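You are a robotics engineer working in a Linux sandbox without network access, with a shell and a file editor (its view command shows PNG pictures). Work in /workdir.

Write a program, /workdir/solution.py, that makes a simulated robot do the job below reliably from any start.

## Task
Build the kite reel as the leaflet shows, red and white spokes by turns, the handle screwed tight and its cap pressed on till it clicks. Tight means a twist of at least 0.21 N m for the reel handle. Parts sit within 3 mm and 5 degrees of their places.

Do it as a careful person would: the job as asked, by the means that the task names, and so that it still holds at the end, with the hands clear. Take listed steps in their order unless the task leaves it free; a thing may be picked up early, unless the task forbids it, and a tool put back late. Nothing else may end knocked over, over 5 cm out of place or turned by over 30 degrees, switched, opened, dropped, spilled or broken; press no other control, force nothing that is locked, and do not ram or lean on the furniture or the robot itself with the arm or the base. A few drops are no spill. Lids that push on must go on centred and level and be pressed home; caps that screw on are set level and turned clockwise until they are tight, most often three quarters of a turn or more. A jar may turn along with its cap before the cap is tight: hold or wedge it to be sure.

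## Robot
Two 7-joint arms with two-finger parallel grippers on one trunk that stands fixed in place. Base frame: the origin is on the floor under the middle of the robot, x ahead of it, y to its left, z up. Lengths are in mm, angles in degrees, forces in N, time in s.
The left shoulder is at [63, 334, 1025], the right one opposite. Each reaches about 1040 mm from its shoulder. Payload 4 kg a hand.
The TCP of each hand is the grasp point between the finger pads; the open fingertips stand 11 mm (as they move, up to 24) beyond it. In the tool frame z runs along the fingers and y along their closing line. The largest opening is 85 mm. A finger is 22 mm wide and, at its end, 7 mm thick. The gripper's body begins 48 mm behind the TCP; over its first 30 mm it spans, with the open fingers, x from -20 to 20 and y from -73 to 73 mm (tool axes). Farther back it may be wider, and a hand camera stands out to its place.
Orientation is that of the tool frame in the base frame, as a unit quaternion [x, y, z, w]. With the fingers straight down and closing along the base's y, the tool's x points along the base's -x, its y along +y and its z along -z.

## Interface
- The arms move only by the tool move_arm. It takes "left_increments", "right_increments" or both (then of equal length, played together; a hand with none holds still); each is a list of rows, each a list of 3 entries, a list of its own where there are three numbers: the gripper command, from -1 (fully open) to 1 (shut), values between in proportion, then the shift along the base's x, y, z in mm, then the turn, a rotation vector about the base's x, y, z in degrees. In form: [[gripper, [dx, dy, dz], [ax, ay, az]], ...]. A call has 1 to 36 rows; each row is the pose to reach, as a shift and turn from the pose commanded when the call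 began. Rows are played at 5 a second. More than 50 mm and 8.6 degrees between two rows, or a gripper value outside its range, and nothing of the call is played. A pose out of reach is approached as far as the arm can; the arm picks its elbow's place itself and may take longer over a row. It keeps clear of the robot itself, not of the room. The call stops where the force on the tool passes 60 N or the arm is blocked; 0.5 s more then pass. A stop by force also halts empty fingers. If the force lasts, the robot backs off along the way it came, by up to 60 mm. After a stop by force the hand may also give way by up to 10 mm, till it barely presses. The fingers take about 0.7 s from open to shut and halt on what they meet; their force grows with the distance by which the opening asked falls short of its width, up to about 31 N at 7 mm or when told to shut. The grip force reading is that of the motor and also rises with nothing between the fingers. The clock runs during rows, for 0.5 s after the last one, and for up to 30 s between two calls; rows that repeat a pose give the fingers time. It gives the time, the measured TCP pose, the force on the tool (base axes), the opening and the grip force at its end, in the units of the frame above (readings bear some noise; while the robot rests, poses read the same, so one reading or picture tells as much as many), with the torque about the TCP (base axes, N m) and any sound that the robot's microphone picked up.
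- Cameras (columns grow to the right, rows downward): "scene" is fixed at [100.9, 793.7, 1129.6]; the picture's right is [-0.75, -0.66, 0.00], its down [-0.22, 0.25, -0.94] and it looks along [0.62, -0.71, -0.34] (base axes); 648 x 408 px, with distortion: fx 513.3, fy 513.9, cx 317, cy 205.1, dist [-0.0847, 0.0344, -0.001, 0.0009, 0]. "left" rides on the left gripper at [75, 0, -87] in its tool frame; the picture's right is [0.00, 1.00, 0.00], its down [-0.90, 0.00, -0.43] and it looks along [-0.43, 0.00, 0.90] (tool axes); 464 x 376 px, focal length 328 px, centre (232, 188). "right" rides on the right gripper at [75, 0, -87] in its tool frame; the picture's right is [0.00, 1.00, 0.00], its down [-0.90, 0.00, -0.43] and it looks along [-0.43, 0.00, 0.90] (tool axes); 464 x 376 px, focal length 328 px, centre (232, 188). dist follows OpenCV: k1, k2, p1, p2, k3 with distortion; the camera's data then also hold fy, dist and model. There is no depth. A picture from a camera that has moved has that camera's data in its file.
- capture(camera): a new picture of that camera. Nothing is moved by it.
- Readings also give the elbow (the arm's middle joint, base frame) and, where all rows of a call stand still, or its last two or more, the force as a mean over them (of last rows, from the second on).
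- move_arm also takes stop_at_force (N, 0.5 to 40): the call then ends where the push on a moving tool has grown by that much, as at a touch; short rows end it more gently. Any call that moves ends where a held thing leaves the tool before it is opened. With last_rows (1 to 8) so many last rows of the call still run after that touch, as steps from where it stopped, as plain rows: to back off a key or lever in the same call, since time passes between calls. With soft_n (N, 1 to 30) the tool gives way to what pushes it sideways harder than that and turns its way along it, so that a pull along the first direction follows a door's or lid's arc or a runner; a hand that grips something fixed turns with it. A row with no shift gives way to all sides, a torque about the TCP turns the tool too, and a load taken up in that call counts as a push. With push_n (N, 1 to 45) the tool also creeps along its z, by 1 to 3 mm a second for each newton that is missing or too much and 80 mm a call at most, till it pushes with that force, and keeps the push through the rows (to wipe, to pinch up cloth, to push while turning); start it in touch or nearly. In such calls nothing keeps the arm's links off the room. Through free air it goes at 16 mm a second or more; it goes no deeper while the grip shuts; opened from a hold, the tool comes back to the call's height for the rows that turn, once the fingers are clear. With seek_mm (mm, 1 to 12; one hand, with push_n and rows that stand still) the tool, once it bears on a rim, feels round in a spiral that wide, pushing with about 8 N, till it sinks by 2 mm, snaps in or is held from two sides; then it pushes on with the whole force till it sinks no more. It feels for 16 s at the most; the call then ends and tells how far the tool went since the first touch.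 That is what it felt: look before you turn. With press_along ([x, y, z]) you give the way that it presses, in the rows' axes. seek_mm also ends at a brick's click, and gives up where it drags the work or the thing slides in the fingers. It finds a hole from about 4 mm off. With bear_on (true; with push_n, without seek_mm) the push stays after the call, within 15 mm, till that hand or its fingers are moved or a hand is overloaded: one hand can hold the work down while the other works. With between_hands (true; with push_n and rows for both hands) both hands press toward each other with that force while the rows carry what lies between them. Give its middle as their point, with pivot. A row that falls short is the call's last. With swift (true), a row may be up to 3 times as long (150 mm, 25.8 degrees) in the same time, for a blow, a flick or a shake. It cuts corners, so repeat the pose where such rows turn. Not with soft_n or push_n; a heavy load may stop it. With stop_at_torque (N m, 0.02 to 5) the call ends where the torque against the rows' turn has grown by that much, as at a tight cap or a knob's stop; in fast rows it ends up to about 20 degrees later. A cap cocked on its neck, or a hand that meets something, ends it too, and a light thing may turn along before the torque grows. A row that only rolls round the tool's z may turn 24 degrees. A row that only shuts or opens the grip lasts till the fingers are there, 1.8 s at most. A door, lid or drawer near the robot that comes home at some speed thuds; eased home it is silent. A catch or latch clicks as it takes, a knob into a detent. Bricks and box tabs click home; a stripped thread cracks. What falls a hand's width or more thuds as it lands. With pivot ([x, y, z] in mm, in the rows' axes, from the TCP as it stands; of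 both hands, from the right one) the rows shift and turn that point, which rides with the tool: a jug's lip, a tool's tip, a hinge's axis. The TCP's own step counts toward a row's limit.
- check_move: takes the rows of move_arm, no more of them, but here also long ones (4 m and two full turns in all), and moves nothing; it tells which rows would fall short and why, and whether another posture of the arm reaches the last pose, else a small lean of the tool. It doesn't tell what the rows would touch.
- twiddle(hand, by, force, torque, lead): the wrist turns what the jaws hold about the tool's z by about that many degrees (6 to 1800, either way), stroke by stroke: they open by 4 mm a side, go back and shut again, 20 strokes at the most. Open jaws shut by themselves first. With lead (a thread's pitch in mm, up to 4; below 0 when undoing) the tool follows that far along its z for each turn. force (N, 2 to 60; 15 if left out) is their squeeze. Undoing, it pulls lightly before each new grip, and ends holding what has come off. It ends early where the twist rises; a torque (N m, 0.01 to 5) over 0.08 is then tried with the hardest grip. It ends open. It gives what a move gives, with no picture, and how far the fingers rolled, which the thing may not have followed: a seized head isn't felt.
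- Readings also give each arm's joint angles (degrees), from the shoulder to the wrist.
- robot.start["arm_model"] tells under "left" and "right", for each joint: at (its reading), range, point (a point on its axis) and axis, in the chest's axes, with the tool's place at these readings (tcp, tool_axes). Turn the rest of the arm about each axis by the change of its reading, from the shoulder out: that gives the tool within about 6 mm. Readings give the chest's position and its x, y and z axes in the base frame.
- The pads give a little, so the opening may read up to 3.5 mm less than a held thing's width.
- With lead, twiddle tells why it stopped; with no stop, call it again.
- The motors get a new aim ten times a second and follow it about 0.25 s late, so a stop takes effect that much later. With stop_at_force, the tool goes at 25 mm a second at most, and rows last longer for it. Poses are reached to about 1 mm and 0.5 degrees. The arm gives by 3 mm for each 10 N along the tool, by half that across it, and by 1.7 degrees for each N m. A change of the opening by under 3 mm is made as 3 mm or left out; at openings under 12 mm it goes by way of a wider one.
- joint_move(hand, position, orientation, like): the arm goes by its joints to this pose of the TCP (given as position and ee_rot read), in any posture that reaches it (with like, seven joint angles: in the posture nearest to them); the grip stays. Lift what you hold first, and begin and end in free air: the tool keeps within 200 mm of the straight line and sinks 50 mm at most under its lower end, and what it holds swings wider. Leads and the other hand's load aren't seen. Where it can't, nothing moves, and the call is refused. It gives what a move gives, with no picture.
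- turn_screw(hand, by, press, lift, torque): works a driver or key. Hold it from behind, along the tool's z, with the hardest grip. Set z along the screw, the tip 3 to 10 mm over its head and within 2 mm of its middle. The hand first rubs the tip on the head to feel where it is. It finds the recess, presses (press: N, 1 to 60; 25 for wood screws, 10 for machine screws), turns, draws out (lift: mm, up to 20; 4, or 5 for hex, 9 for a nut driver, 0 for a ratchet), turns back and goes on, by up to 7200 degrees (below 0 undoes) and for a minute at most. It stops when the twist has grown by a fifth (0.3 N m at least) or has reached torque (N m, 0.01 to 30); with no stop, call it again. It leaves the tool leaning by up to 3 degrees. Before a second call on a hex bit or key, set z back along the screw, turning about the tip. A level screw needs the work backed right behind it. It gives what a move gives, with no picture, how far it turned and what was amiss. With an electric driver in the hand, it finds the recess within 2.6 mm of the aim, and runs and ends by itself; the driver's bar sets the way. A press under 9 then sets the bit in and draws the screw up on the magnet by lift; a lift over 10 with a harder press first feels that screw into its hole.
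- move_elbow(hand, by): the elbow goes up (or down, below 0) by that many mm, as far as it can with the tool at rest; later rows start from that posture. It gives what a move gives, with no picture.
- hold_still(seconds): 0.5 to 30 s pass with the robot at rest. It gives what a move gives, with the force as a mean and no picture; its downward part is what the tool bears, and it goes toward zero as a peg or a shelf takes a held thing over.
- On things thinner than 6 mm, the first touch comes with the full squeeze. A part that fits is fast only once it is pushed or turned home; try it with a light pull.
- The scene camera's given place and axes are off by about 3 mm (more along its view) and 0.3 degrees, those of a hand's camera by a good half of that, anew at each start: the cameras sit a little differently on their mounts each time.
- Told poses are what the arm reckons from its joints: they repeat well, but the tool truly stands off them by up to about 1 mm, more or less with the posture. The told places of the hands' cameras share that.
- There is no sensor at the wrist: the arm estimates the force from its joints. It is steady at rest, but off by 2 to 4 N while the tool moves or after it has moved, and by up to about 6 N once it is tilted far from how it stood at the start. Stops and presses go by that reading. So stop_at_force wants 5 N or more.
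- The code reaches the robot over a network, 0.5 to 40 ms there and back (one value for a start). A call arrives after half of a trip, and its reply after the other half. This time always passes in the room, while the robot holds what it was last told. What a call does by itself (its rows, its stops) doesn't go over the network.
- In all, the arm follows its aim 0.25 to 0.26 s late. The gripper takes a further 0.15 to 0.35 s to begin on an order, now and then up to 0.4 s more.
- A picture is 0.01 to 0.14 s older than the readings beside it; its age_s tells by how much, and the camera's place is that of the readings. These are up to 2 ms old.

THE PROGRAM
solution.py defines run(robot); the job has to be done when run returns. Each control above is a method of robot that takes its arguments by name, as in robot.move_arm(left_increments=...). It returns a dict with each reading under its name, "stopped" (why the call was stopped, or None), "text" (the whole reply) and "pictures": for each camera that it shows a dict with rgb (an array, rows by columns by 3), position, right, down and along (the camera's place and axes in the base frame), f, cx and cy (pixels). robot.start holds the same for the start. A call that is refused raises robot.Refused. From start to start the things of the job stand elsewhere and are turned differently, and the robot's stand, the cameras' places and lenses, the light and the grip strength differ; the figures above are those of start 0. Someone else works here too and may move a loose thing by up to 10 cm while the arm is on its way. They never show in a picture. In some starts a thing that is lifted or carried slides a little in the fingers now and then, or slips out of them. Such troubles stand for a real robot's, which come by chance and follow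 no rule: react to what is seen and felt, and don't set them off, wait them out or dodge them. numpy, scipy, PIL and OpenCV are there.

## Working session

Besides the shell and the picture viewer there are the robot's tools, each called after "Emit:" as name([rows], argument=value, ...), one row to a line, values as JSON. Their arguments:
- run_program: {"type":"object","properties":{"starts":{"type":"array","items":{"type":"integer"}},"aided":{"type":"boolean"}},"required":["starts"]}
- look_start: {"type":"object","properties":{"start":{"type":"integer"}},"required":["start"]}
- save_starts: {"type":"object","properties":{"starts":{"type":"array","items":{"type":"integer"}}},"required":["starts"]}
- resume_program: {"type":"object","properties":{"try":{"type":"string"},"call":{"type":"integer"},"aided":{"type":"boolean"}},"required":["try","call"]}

Start 0 reads:
clock: 0.0
left_position: [429.2, 456.9, 1060.3]
left_ee_rot: [0.0, 1.0, 0.0, 0.0]
left_ft_force: [0.0, 0.0, 0.0]
left_wrist_torque: [0.0, 0.0, 0.0]
left_finger_gap: 85.3
left_gripper_force: 0.0
left_joint angles: [34.3, 21.6, 75.7, 92.6, -21.1, 82.4, -136.7]
left_elbow: [199.2, 248.0, 1413.9]
right_position: [454.9, -68.3, 1029.7]
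right_ee_rot: [0.001, 1.0, 0.001, 0.0]
right_ft_force: [0.0, 0.0, 0.0]
right_wrist_torque: [0.0, 0.0, 0.0]
right_finger_gap: 85.3
right_gripper_force: 0.0
right_joint angles: [25.0, 24.2, -12.8, 79.4, 5.2, 77.0, 142.0]
right_elbow: [216.9, -262.8, 1409.0]
chest position: [-0.0, -0.0, 1025.0]
chest axes: [[1.0, 0.0, 0.0], [0.0, 1.0, 0.0], [0.0, 0.0, 1.0]]
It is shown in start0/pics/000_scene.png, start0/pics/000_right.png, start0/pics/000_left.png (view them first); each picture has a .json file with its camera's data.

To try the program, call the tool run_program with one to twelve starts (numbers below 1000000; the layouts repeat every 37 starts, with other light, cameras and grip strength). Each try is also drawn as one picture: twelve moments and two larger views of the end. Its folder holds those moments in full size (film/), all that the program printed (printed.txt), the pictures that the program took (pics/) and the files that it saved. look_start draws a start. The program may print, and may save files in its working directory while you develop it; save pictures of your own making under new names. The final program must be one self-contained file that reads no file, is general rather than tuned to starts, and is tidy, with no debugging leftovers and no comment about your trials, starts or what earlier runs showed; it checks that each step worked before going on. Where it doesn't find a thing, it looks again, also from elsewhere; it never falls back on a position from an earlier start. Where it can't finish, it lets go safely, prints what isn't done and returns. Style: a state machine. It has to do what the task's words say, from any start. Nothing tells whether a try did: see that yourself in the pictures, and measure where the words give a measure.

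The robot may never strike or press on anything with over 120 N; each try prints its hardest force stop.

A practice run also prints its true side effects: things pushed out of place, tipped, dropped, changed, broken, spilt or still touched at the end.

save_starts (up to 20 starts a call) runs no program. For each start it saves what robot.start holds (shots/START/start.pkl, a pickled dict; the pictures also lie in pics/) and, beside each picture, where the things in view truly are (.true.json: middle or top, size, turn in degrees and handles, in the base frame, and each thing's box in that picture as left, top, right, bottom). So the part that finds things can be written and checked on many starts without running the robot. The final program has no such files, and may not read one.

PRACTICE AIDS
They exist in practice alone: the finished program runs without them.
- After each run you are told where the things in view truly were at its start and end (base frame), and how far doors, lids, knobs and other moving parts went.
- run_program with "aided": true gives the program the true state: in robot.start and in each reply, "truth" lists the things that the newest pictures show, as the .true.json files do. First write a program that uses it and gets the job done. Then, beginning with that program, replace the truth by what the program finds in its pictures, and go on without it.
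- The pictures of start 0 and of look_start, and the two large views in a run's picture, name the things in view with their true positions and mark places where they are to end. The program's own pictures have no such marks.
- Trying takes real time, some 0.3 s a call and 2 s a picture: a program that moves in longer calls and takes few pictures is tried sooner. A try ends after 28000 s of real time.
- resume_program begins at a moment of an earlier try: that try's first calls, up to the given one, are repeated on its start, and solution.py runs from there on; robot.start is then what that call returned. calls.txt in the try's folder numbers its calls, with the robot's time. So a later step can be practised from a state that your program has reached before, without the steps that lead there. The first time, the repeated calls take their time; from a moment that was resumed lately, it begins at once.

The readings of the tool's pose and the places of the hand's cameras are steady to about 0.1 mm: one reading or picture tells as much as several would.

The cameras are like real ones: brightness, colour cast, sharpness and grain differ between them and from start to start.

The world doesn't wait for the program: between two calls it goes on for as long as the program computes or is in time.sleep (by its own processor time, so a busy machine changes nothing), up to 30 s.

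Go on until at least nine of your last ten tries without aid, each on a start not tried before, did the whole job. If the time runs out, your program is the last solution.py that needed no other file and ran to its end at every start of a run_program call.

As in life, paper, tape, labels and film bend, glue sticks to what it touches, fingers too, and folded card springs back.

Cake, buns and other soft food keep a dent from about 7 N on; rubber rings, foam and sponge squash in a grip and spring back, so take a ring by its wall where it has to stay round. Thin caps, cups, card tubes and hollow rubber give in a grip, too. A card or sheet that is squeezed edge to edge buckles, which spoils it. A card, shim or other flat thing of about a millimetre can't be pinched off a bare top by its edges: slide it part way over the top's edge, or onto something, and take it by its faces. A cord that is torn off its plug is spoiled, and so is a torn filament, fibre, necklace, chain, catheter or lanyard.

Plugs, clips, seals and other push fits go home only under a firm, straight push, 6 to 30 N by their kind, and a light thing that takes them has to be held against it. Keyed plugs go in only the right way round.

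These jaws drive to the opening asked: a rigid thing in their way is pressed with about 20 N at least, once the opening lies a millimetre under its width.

```bash
cd /workdir; ls -laR . | head -50; cat start0/pics/*.json; nproc; free -g
```

```text
.:
total 16
drwxr-xr-x  4 agent agent 4096 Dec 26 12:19 .
drwxr-xr-x 22 root  root  4096 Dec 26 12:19 ..
drwxr-xr-x  2 agent agent 4096 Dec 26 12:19 pics
drwxr-xr-x  3 agent agent 4096 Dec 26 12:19 start0

./pics:
total 8
drwxr-xr-x 2 agent agent 4096 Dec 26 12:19 .
drwxr-xr-x 4 agent agent 4096 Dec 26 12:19 ..

./start0:
total 12
drwxr-xr-x 3 agent agent 4096 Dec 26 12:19 .
drwxr-xr-x 4 agent agent 4096 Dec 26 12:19 ..
drwxr-xr-x 2 agent agent 4096 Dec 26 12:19 pics

./start0/pics:
total 844
drwxr-xr-x 2 agent agent   4096 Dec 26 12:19 .
drwxr-xr-x 3 agent agent   4096 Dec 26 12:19 ..
-rw-r--r-- 1 agent agent    192 Jan  1  1970 000_left.json
-rw-r--r-- 1 agent agent 209121 Jan  1  1970 000_left.png
-rw-r--r-- 1 agent agent    192 Jan  1  1970 000_right.json
-rw-r--r-- 1 agent agent 204381 Jan  1  1970 000_right.png
-rw-r--r-- 1 agent agent    272 Jan  1  1970 000_scene.json
-rw-r--r-- 1 agent agent 422028 Jan  1  1970 000_scene.png
{"position": [354.1, 457.5, 1149.1], "right": [0.0012, 1.0, -0.0006], "down": [0.9023, -0.0008, 0.431], "along": [0.431, -0.0011, -0.9023], "f": 327.7, "cx": 232.0, "cy": 188.0, "age_s": 0.04}{"position": [379.4, -68.8, 1117.2], "right": [0.002, 1.0, 0.0016], "down": [0.9023, -0.0025, 0.4312], "along": [0.4312, 0.0006, -0.9023], "f": 327.7, "cx": 232.0, "cy": 188.0, "age_s": 0.028}{"position": [100.9, 793.7, 1129.6], "right": [-0.7507, -0.6607, 0.0], "down": [-0.2226, 0.253, -0.9415], "along": [0.622, -0.7068, -0.337], "f": 513.3, "cx": 317.0, "cy": 205.1, "fy": 513.9, "dist": [-0.0847, 0.0344,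 -0.001, 0.0009, 0], "model": "radial", "age_s": 0.075}2
               total        used        free      shared  buff/cache   available
Mem:               3           0           3           0           0           3
Swap:              0           0           0
```

View /workdir/start0/pics/000_scene.png

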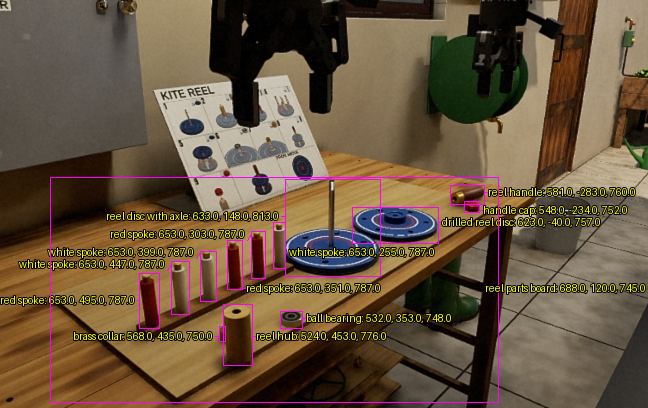

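View /workdir/start0/pics/000_right.png

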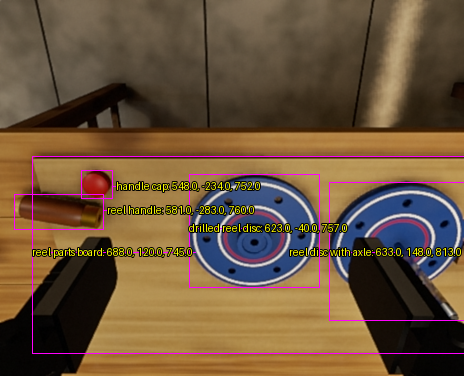

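View /workdir/start0/pics/000_left.png

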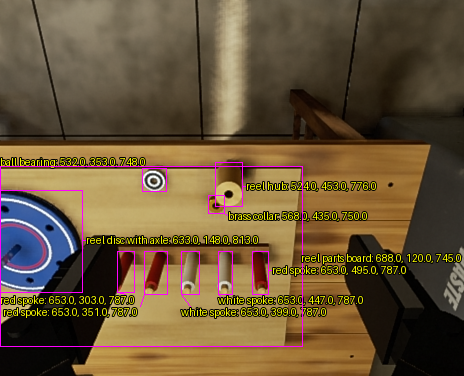

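Emit:
save_starts(starts=[0,1,2,3,4,5,6,7,8,9,10,11,12,13,14,15,16,17,18,19])

```text
shots/0: start.pkl, pics/000_scene.true.json, pics/000_right.true.json, pics/000_left.true.json
shots/1: start.pkl, pics/000_scene.true.json, pics/000_right.true.json, pics/000_left.true.json
shots/2: start.pkl, pics/000_scene.true.json, pics/000_right.true.json, pics/000_left.true.json
shots/3: start.pkl, pics/000_scene.true.json, pics/000_right.true.json, pics/000_left.true.json
shots/4: start.pkl, pics/000_scene.true.json, pics/000_right.true.json, pics/000_left.true.json
shots/5: start.pkl, pics/000_scene.true.json, pics/000_right.true.json, pics/000_left.true.json
shots/6: start.pkl, pics/000_scene.true.json, pics/000_right.true.json, pics/000_left.true.json
shots/7: start.pkl, pics/000_scene.true.json, pics/000_right.true.json, pics/000_left.true.json
shots/8: start.pkl, pics/000_scene.true.json, pics/000_right.true.json, pics/000_left.true.json
shots/9: start.pkl, pics/000_scene.true.json, pics/000_right.true.json, pics/000_left.true.json
shots/10: start.pkl, pics/000_scene.true.json, pics/000_right.true.json, pics/000_left.true.json
shots/11: start.pkl, pics/000_scene.true.json, pics/000_right.true.json, pics/000_left.true.json
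shots/12: start.pkl, pics/000_scene.true.json, pics/000_right.true.json, pics/000_left.true.json
shots/13: start.pkl, pics/000_scene.true.json, pics/000_right.true.json, pics/000_left.true.json
shots/14: start.pkl, pics/000_scene.true.json, pics/000_right.true.json, pics/000_left.true.json
shots/15: start.pkl, pics/000_scene.true.json, pics/000_right.true.json, pics/000_left.true.json
shots/16: start.pkl, pics/000_scene.true.json, pics/000_right.true.json, pics/000_left.true.json
shots/17: start.pkl, pics/000_scene.true.json, pics/000_right.true.json, pics/000_left.true.json
shots/18: start.pkl, pics/000_scene.true.json, pics/000_right.true.json, pics/000_left.true.json
shots/19: start.pkl, pics/000_scene.true.json, pics/000_right.true.json, pics/000_left.true.json
```

```bash
cd /workdir; ls shots/0 shots/0/pics; cat shots/0/pics/*scene*.true.json; python3 -c "
import pickle
d=pickle.load(open('shots/0/start.pkl','rb'))
for k,v in d.items():
    if k!='pictures': print(k,v)
for k,v in d['pictures'].items(): print(k,{a:(b if a!='rgb' else b.shape) for a,b in v.items()})
"; python3 -V; pip list 2>/dev/null
```

```text
shots/0:
pics
start.pkl

shots/0/pics:
000_left.json
000_left.png
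000_left.true.json
000_right.json
000_right.png
000_right.true.json
000_scene.json
000_scene.png
000_scene.true.json
{"time_s": 0.0, "things": [{"name": "reel disc with axle", "centre": [633.0, 148.0, 813.0], "size": [170.0, 170.0, 137.0], "yaw": 1.0, "tilt": 0, "foot_top_z": [744.0, 881.0], "box": [285, 179, 380, 276]}, {"name": "reel hub", "centre": [524.0, 453.0, 776.0], "size": [30.0, 30.0, 65.0], "yaw": 42.0, "tilt": 0, "foot_top_z": [744.0, 809.0], "box": [223, 304, 252, 365]}, {"name": "drilled reel disc", "centre": [623.0, -40.0, 757.0], "size": [167.0, 167.0, 26.0], "yaw": -88.0, "tilt": 0, "foot_top_z": [744.0, 770.0], "box": [352, 207, 438, 243]}, {"name": "ball bearing", "centre": [532.0, 353.0, 748.0], "size": [29.0, 29.0, 9.0], "yaw": 68.0, "tilt": 0, "foot_top_z": [744.0, 753.0], "box": [280, 311, 302, 328]}, {"name": "brass collar", "centre": [568.0, 435.0, 750.0], "size": [20.0, 20.0, 12.0], "yaw": -90.0, "tilt": 0, "foot_top_z": [744.0, 756.0], "box": [219, 326, 225, 341]}, {"name": "red spoke", "centre": [653.0, 495.0, 787.0], "size": [18.0, 18.0, 85.0], "yaw": -90.0, "tilt": 0, "foot_top_z": [744.0, 829.0], "box": [139, 273, 159, 328]}, {"name": "white spoke", "centre": [653.0, 447.0, 787.0], "size": [18.0, 18.0, 85.0], "yaw": -90.0, "tilt": 0, "foot_top_z": [744.0, 829.0], "box": [171, 261, 189, 314]}, {"name": "red spoke", "centre": [653.0, 303.0, 787.0], "size": [18.0, 18.0, 85.0], "yaw": -90.0, "tilt": 0, "foot_top_z": [744.0, 829.0], "box": [251, 231, 265, 278]}, {"name": "white spoke", "centre": [653.0, 399.0, 787.0], "size": [18.0, 18.0, 85.0], "yaw": -90.0, "tilt": 0, "foot_top_z": [744.0, 829.0], "box": [200, 251, 216, 301]}, {"name": "red spoke", "centre": [653.0, 351.0, 787.0], "size": [18.0, 18.0, 85.0], "yaw": -90.0, "tilt": 0, "foot_top_z":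 [744.0, 829.0], "box": [227, 240, 242, 289]}, {"name": "white spoke", "centre": [653.0, 255.0, 787.0], "size": [18.0, 18.0, 85.0], "yaw": -90.0, "tilt": 0, "foot_top_z": [744.0, 829.0], "box": [273, 222, 285, 268]}, {"name": "reel handle", "centre": [581.0, -283.0, 760.0], "size": [32.0, 32.0, 99.0], "yaw": 90.0, "tilt": 90, "foot_top_z": [744.0, 776.0], "box": [450, 185, 484, 204]}, {"name": "handle cap", "centre": [548.0, -234.0, 752.0], "size": [32.0, 32.0, 17.0], "yaw": -179.0, "tilt": 0, "foot_top_z": [744.0, 761.0], "box": [464, 201, 479, 212]}, {"name": "reel parts board", "centre": [688.0, 120.0, 745.0], "size": [860.0, 340.0, 19.0], "yaw": -90.0, "tilt": 0, "foot_top_z": [735.0, 754.0], "box": [50, 177, 498, 402]}]}stopped None
text clock: 0.0
left_position: [429.2, 456.9, 1060.3]
left_ee_rot: [0.0, 1.0, 0.0, 0.0]
left_ft_force: [0.0, 0.0, 0.0]
left_wrist_torque: [0.0, 0.0, 0.0]
left_finger_gap: 85.3
left_gripper_force: 0.0
left_joint angles: [34.3, 21.6, 75.7, 92.6, -21.1, 82.4, -136.7]
left_elbow: [199.2, 248.0, 1413.9]
right_position: [454.9, -68.3, 1029.7]
right_ee_rot: [0.001, 1.0, 0.001, 0.0]
right_ft_force: [0.0, 0.0, 0.0]
right_wrist_torque: [0.0, 0.0, 0.0]
right_finger_gap: 85.3
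right_gripper_force: 0.0
right_joint angles: [25.0, 24.2, -12.8, 79.4, 5.2, 77.0, 142.0]
right_elbow: [216.9, -262.8, 1409.0]
chest position: [-0.0, -0.0, 1025.0]
chest axes: [[1.0, 0.0, 0.0], [0.0, 1.0, 0.0], [0.0, 0.0, 1.0]]
clock 0.0
left_position [429.2, 456.9, 1060.3]
left_ee_rot [0.0, 1.0, 0.0, 0.0]
left_ft_force [0.0, 0.0, 0.0]
left_wrist_torque [0.0, 0.0, 0.0]
left_finger_gap 85.3
left_gripper_force 0.0
left_joint angles [34.3, 21.6, 75.7, 92.6, -21.1, 82.4, -136.7]
left_elbow [199.2, 248.0, 1413.9]
right_position [454.9, -68.3, 1029.7]
right_ee_rot [0.001, 1.0, 0.001, 0.0]
right_ft_force [0.0, 0.0, 0.0]
right_wrist_torque [0.0, 0.0, 0.0]
right_finger_gap 85.3
right_gripper_force 0.0
right_joint angles [25.0, 24.2, -12.8, 79.4, 5.2, 77.0, 142.0]
right_elbow [216.9, -262.8, 1409.0]
chest position [-0.0, -0.0, 1025.0]
chest axes [[1.0, 0.0, 0.0], [0.0, 1.0, 0.0], [0.0, 0.0, 1.0]]
arm_model {'left': {'at': [34.3, 21.61, 75.71, 92.58, -21.09, 82.38, -136.66], 'range': [[-175.0, 175.0], [-126.0, 126.0], [-175.0, 175.0], [2.0, 145.0], [-175.0, 175.0], [-117.0, 117.0], [-175.0, 175.0]], 'point': [[60.0, 330.0, -128.4], [63.0, 334.4, 0.0], [130.6, 296.0, 195.6], [198.5, 247.8, 388.9], [352.7, 385.0, 359.0], [429.2, 456.9, 344.9], [429.3, 456.8, 177.5]], 'axis': [[0.0, 0.0, -1.0], [0.5635, 0.8261, 0.0], [0.3043, -0.2076, 0.9297], [-0.6052, 0.7116, 0.357], [0.7212, 0.6799, -0.1326], [-0.6859, 0.7277, 0.0004], [-0.0003, 0.0003, -1.0]], 'slides': [False, False, False, False, False, False, False], 'tcp': [429.2, 456.9, 35.4], 'tool_axes': [[-1.0, 0.0005, 0.0003], [0.0005, 1.0, 0.0003], [-0.0003, 0.0003, -1.0]]}, 'right': {'at': [25.0, 24.17, -12.82, 79.38, 5.22, 76.97, 142.01], 'range': [[-175.0, 175.0], [-126.0, 126.0], [-175.0, 175.0], [2.0, 145.0], [-175.0, 175.0], [-117.0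, 117.0], [-175.0, 175.0]], 'point': [[60.0, -330.0, -128.4], [62.3, -334.9, 0.0], [143.0, -304.2, 191.9], [217.3, -262.7, 384.5], [373.7, -132.8, 338.3], [455.0, -69.2, 314.5], [454.8, -68.6, 147.1]], 'axis': [[0.0, 0.0, 1.0], [-0.4227, 0.9063, 0.0], [-0.371, -0.1731, -0.9123], [-0.5956, 0.7981, 0.0908], [-0.7686, -0.5991, 0.2243], [-0.6144, 0.789, 0.0022], [0.0005, -0.0025, 1.0]], 'slides': [False, False, False, False, False, False, False], 'tcp': [454.8, -68.3, 5.0], 'tool_axes': [[-1.0, 0.0015, 0.0005], [0.0015, 1.0, 0.0025], [-0.0005, 0.0025, -1.0]]}}
scene {'position': array([ 100.9,  793.7, 1129.6]), 'right': array([-0.7507, -0.6607,  0.    ]), 'down': array([-0.2226,  0.253 , -0.9415]), 'along': array([ 0.622 , -0.7068, -0.337 ]), 'f': 513.3, 'cx': 317.0, 'cy': 205.1, 'fy': 513.9, 'dist': array([-0.0847,  0.0344, -0.001 ,  0.0009,  0.    ]), 'model': 'radial', 'age_s': 0.075, 'rgb': (408, 648, 3)}
right {'position': array([ 379.4,  -68.8, 1117.2]), 'right': array([0.002 , 1.    , 0.0016]), 'down': array([ 0.9023, -0.0025,  0.4312]), 'along': array([ 4.312e-01,  6.000e-04, -9.023e-01]), 'f': 327.7, 'cx': 232.0, 'cy': 188.0, 'age_s': 0.028, 'rgb': (376, 464, 3)}
left {'position': array([ 354.1,  457.5, 1149.1]), 'right': array([ 1.2e-03,  1.0e+00, -6.0e-04]), 'down': array([ 9.023e-01, -8.000e-04,  4.310e-01]), 'along': array([ 0.431 , -0.0011, -0.9023]), 'f': 327.7, 'cx': 232.0, 'cy': 188.0, 'age_s': 0.04, 'rgb': (376, 464, 3)}
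Python 3.13.15
```

```bash
cd /workdir; python3 -c "
import numpy, scipy, cv2, PIL; print(numpy.__version__, scipy.__version__, cv2.__version__, PIL.__version__)
import importlib
for m in ['matplotlib','sklearn','skimage','torch','numba']:
    try: importlib.import_module(m); print(m,'ok')
    except Exception as e: print(m,'no')
"
cat > tab.py <<'E'
import json,sys,glob
for s in range(int(sys.argv[1]),int(sys.argv[2])):
    T={}
    L=[]
    for c in ['scene','left','right']:
        try: d=json.load(open(f'shots/{s}/pics/000_{c}.true.json'))
        except: continue
        for t in d['things']:
            k=(t['name'],tuple(t['centre']))
            if k not in T: T[k]=t
    print('---',s)
    for k,t in sorted(T.items()):
        print('  ',t['name'],t['centre'],t['size'],t['yaw'],t['tilt'],t['foot_top_z'])
E
python3 tab.py 1 6
```

```text
2.3.5 1.16.1 4.12.0 12.3.0
matplotlib no
sklearn no
skimage no
torch no
numba no
--- 1
   ball bearing [615.0, 415.0, 748.0] [29.0, 29.0, 9.0] 161.0 0 [744.0, 753.0]
   brass collar [551.0, 363.0, 750.0] [20.0, 20.0, 12.0] -103.0 0 [744.0, 756.0]
   drilled reel disc [703.0, -100.0, 757.0] [167.0, 167.0, 26.0] -94.0 0 [744.0, 770.0]
   handle cap [626.0, -301.0, 752.0] [32.0, 32.0, 17.0] 87.0 0 [744.0, 761.0]
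   red spoke [655.0, 301.0, 787.0] [18.0, 18.0, 85.0] -90.0 0 [744.0, 829.0]
   red spoke [655.0, 349.0, 787.0] [18.0, 18.0, 85.0] -90.0 0 [744.0, 829.0]
   red spoke [656.0, 493.0, 787.0] [18.0, 18.0, 85.0] -90.0 0 [744.0, 829.0]
   reel disc with axle [638.0, 118.0, 813.0] [170.0, 170.0, 137.0] -90.0 0 [744.0, 881.0]
   reel handle [695.0, -271.0, 760.0] [32.0, 32.0, 99.0] 47.0 90 [744.0, 776.0]
   reel hub [529.0, 249.0, 776.0] [30.0, 30.0, 65.0] -34.0 0 [744.0, 809.0]
   white spoke [654.0, 253.0, 787.0] [18.0, 18.0, 85.0] -90.0 0 [744.0, 829.0]
   white spoke [655.0, 397.0, 787.0] [18.0, 18.0, 85.0] -90.0 0 [744.0, 829.0]
   white spoke [656.0, 445.0, 787.0] [18.0, 18.0, 85.0] -90.0 0 [744.0, 829.0]
--- 2
   ball bearing [547.0, 388.0, 748.0] [29.0, 29.0, 9.0] 101.0 0 [744.0, 753.0]
   brass collar [560.0, 432.0, 750.0] [20.0, 20.0, 12.0] -88.0 0 [744.0, 756.0]
   drilled reel disc [639.0, -86.0, 757.0] [167.0, 167.0, 26.0] -71.0 0 [744.0, 770.0]
   handle cap [560.0, -271.0, 752.0] [32.0, 32.0, 17.0] -158.0 0 [744.0, 761.0]
   red spoke [644.0, 494.0, 787.0] [18.0, 18.0, 85.0] -88.0 0 [744.0, 829.0]
   red spoke [647.0, 350.0, 787.0] [18.0, 18.0, 85.0] -88.0 0 [744.0, 829.0]
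   red spoke [649.0, 303.0, 787.0] [18.0, 18.0, 85.0] -88.0 0 [744.0, 829.0]
   reel disc with axle [638.0, 119.0, 813.0] [170.0, 170.0, 137.0] -88.0 0 [744.0, 881.0]
   reel handle [669.0, -317.0, 759.0] [32.0, 32.0, 99.0] -86.0 76 [732.0, 786.0]
   reel hub [524.0, 256.0, 776.0] [30.0, 30.0, 65.0] 62.0 0 [744.0, 809.0]
   reel parts board [688.0, 121.0, 745.0] [860.0, 340.0, 19.0] -88.0 0 [735.0, 754.0]
   white spoke [645.0, 446.0, 787.0] [18.0, 18.0, 85.0] -88.0 0 [744.0, 829.0]
   white spoke [646.0, 398.0, 787.0] [18.0, 18.0, 85.0] -88.0 0 [744.0, 829.0]
   white spoke [650.0, 255.0, 787.0] [18.0, 18.0, 85.0] -88.0 0 [744.0, 829.0]
--- 3
   ball bearing [534.0, 337.0, 748.0] [29.0, 29.0, 9.0] 167.0 0 [744.0, 753.0]
   brass collar [582.0, 382.0, 750.0] [20.0, 20.0, 12.0] -146.0 0 [744.0, 756.0]
   drilled reel disc [743.0, -116.0, 757.0] [167.0, 167.0, 26.0] 161.0 0 [744.0, 770.0]
   handle cap [624.0, -288.0, 752.0] [32.0, 32.0, 17.0] -57.0 0 [744.0, 761.0]
   red spoke [653.0, 303.0, 787.0] [18.0, 18.0, 85.0] -90.0 0 [744.0, 829.0]
   red spoke [653.0, 351.0, 787.0] [18.0, 18.0, 85.0] -90.0 0 [744.0, 829.0]
   red spoke [653.0, 495.0, 787.0] [18.0, 18.0, 85.0] -90.0 0 [744.0, 829.0]
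   reel disc with axle [638.0, 120.0, 813.0] [170.0, 170.0, 137.0] -90.0 0 [744.0, 881.0]
   reel handle [721.0, -268.0, 760.0] [32.0, 32.0, 99.0] 159.0 90 [744.0, 776.0]
   reel hub [521.0, 255.0, 776.0] [30.0, 30.0, 65.0] -47.0 0 [744.0, 809.0]
   white spoke [653.0, 255.0, 787.0] [18.0, 18.0, 85.0] -90.0 0 [744.0, 829.0]
   white spoke [653.0, 399.0, 787.0] [18.0, 18.0, 85.0] -90.0 0 [744.0, 829.0]
   white spoke [653.0, 447.0, 787.0] [18.0, 18.0, 85.0] -90.0 0 [744.0, 829.0]
--- 4
   ball bearing [555.0, 344.0, 748.0] [29.0, 29.0, 9.0] -46.0 0 [744.0, 753.0]
   brass collar [574.0, 430.0, 750.0] [20.0, 20.0, 12.0] -89.0 0 [744.0, 756.0]
   drilled reel disc [725.0, -108.0, 757.0] [167.0, 167.0, 26.0] -143.0 0 [744.0, 770.0]
   handle cap [575.0, -220.0, 752.0] [32.0, 32.0, 17.0] -89.0 0 [744.0, 761.0]
   red spoke [658.0, 491.0, 787.0] [18.0, 18.0, 85.0] -89.0 0 [744.0, 829.0]
   red spoke [660.0, 299.0, 787.0] [18.0, 18.0, 85.0] -89.0 0 [744.0, 829.0]
   red spoke [660.0, 347.0, 787.0] [18.0, 18.0, 85.0] -89.0 0 [744.0, 829.0]
   reel disc with axle [647.0, 115.0, 813.0] [170.0, 170.0, 137.0] -89.0 0 [744.0, 881.0]
   reel handle [617.0, -276.0, 760.0] [32.0, 32.0, 99.0] 125.0 90 [744.0, 776.0]
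   reel hub [744.0, 340.0, 776.0] [30.0, 30.0, 65.0] -130.0 0 [744.0, 809.0]
   reel parts board [697.0, 116.0, 745.0] [860.0, 340.0, 19.0] -89.0 0 [735.0, 754.0]
   white spoke [659.0, 395.0, 787.0] [18.0, 18.0, 85.0] -89.0 0 [744.0, 829.0]
   white spoke [659.0, 443.0, 787.0] [18.0, 18.0, 85.0] -89.0 0 [744.0, 829.0]
   white spoke [661.0, 251.0, 787.0] [18.0, 18.0, 85.0] -89.0 0 [744.0, 829.0]
--- 5
   ball bearing [530.0, 389.0, 748.0] [29.0, 29.0, 9.0] 76.0 0 [744.0, 753.0]
   brass collar [606.0, 427.0, 750.0] [20.0, 20.0, 12.0] 148.0 0 [744.0, 756.0]
   drilled reel disc [613.0, -88.0, 757.0] [167.0, 167.0, 26.0] -173.0 0 [744.0, 770.0]
   handle cap [620.0, -328.0, 749.0] [32.0, 32.0, 17.0] -145.0 23 [732.0, 765.0]
   red spoke [654.0, 488.0, 787.0] [18.0, 18.0, 85.0] -89.0 0 [744.0, 829.0]
   red spoke [656.0, 344.0, 787.0] [18.0, 18.0, 85.0] -89.0 0 [744.0, 829.0]
   red spoke [657.0, 296.0, 787.0] [18.0, 18.0, 85.0] -89.0 0 [744.0, 829.0]
   reel disc with axle [645.0, 113.0, 813.0] [170.0, 170.0, 137.0] -89.0 0 [744.0, 881.0]
   reel handle [750.0, -261.0, 760.0] [32.0, 32.0, 99.0] -179.0 90 [744.0, 776.0]
   reel hub [726.0, 386.0, 776.0] [30.0, 30.0, 65.0] 53.0 0 [744.0, 809.0]
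   reel parts board [695.0, 114.0, 745.0] [860.0, 340.0, 19.0] -89.0 0 [735.0, 754.0]
   white spoke [654.0, 440.0, 787.0] [18.0, 18.0, 85.0] -89.0 0 [744.0, 829.0]
   white spoke [655.0, 392.0, 787.0] [18.0, 18.0, 85.0] -89.0 0 [744.0, 829.0]
   white spoke [657.0, 249.0, 787.0] [18.0, 18.0, 85.0] -89.0 0 [744.0, 829.0]
```

```bash
cd /workdir; cat > mont.py <<'E'
import sys,cv2,numpy as np
def mont(files,cols,out,scale=1.0):
    ims=[cv2.imread(f) for f in files]
    h=max(i.shape[0] for i in ims); w=max(i.shape[1] for i in ims)
    rows=(len(ims)+cols-1)//cols
    M=np.zeros((rows*h,cols*w,3),np.uint8)
    for k,i in enumerate(ims):
        M[(k//cols)*h:(k//cols)*h+i.shape[0],(k%cols)*w:(k%cols)*w+i.shape[1]]=i
    if scale!=1: M=cv2.resize(M,None,fx=scale,fy=scale,interpolation=cv2.INTER_AREA if scale<1 else cv2.INTER_CUBIC)
    cv2.imwrite(out,M)
if __name__=='__main__':
    mont(sys.argv[4:],int(sys.argv[2]),sys.argv[1],float(sys.argv[3]))
E
mkdir -p v; python3 mont.py v/m1.png 3 1 $(for i in 1 2 3 4 5 6 7 8 9; do echo shots/$i/pics/000_scene.png; done)
```

```text
(no output)
```

View /workdir/v/m1.png

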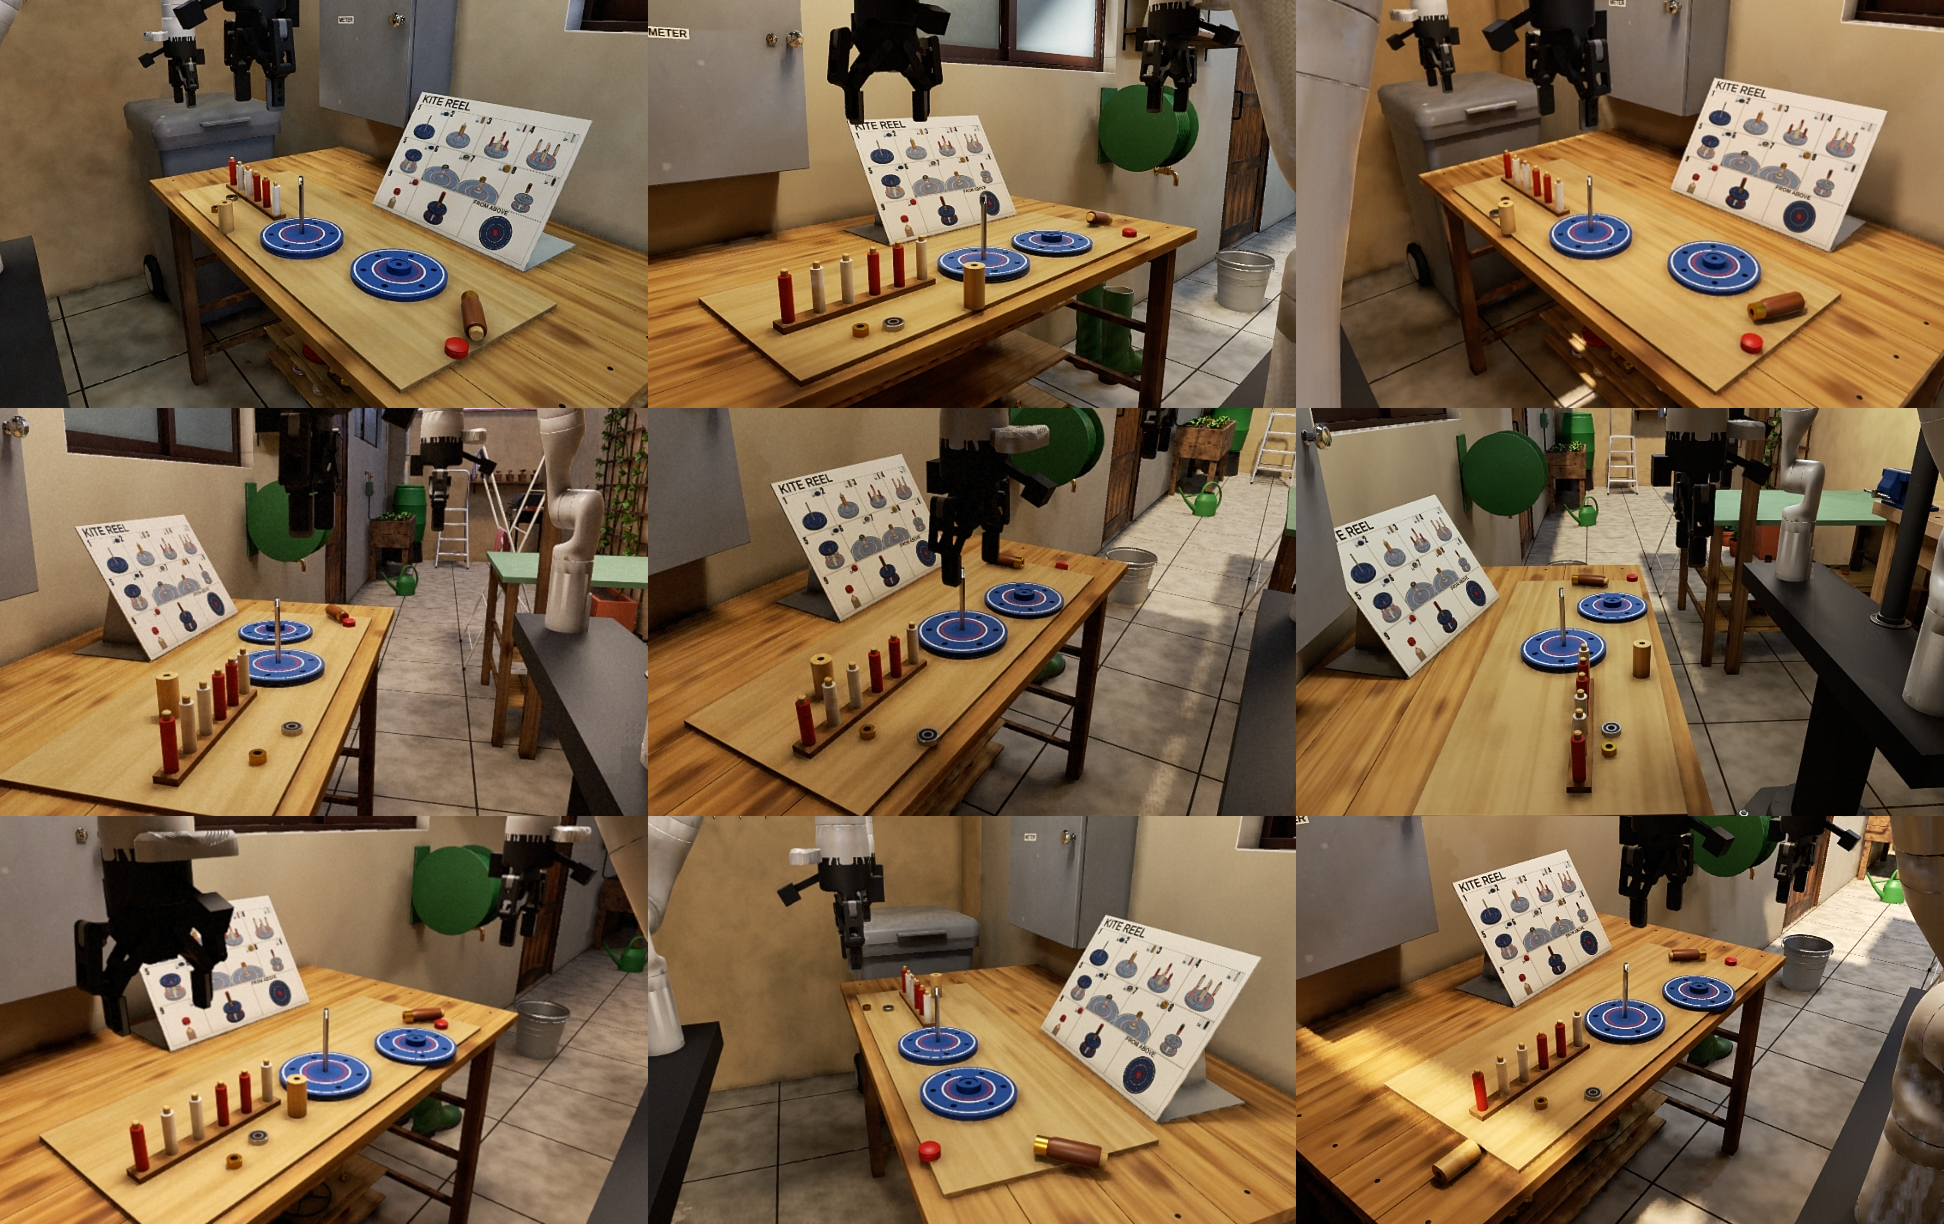

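Emit:
save_starts(starts=[20,21,22,23,24,25,26,27,28,29,30,31,32,33,34,35,36,37,38,46])

```text
shots/20: start.pkl, pics/000_scene.true.json, pics/000_right.true.json, pics/000_left.true.json
shots/21: start.pkl, pics/000_scene.true.json, pics/000_right.true.json, pics/000_left.true.json
shots/22: start.pkl, pics/000_scene.true.json, pics/000_right.true.json, pics/000_left.true.json
shots/23: start.pkl, pics/000_scene.true.json, pics/000_right.true.json, pics/000_left.true.json
shots/24: start.pkl, pics/000_scene.true.json, pics/000_right.true.json, pics/000_left.true.json
shots/25: start.pkl, pics/000_scene.true.json, pics/000_right.true.json, pics/000_left.true.json
shots/26: start.pkl, pics/000_scene.true.json, pics/000_right.true.json, pics/000_left.true.json
shots/27: start.pkl, pics/000_scene.true.json, pics/000_right.true.json, pics/000_left.true.json
shots/28: start.pkl, pics/000_scene.true.json, pics/000_right.true.json, pics/000_left.true.json
shots/29: start.pkl, pics/000_scene.true.json, pics/000_right.true.json, pics/000_left.true.json
shots/30: start.pkl, pics/000_scene.true.json, pics/000_right.true.json, pics/000_left.true.json
shots/31: start.pkl, pics/000_scene.true.json, pics/000_right.true.json, pics/000_left.true.json
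shots/32: start.pkl, pics/000_scene.true.json, pics/000_right.true.json, pics/000_left.true.json
shots/33: start.pkl, pics/000_scene.true.json, pics/000_right.true.json, pics/000_left.true.json
shots/34: start.pkl, pics/000_scene.true.json, pics/000_right.true.json, pics/000_left.true.json
shots/35: start.pkl, pics/000_scene.true.json, pics/000_right.true.json, pics/000_left.true.json
shots/36: start.pkl, pics/000_scene.true.json, pics/000_right.true.json, pics/000_left.true.json
shots/37: start.pkl, pics/000_scene.true.json, pics/000_right.true.json, pics/000_left.true.json
shots/38: start.pkl, pics/000_scene.true.json, pics/000_right.true.json, pics/000_left.true.json
shots/46: start.pkl, pics/000_scene.true.json, pics/000_right.true.json, pics/000_left.true.json
```

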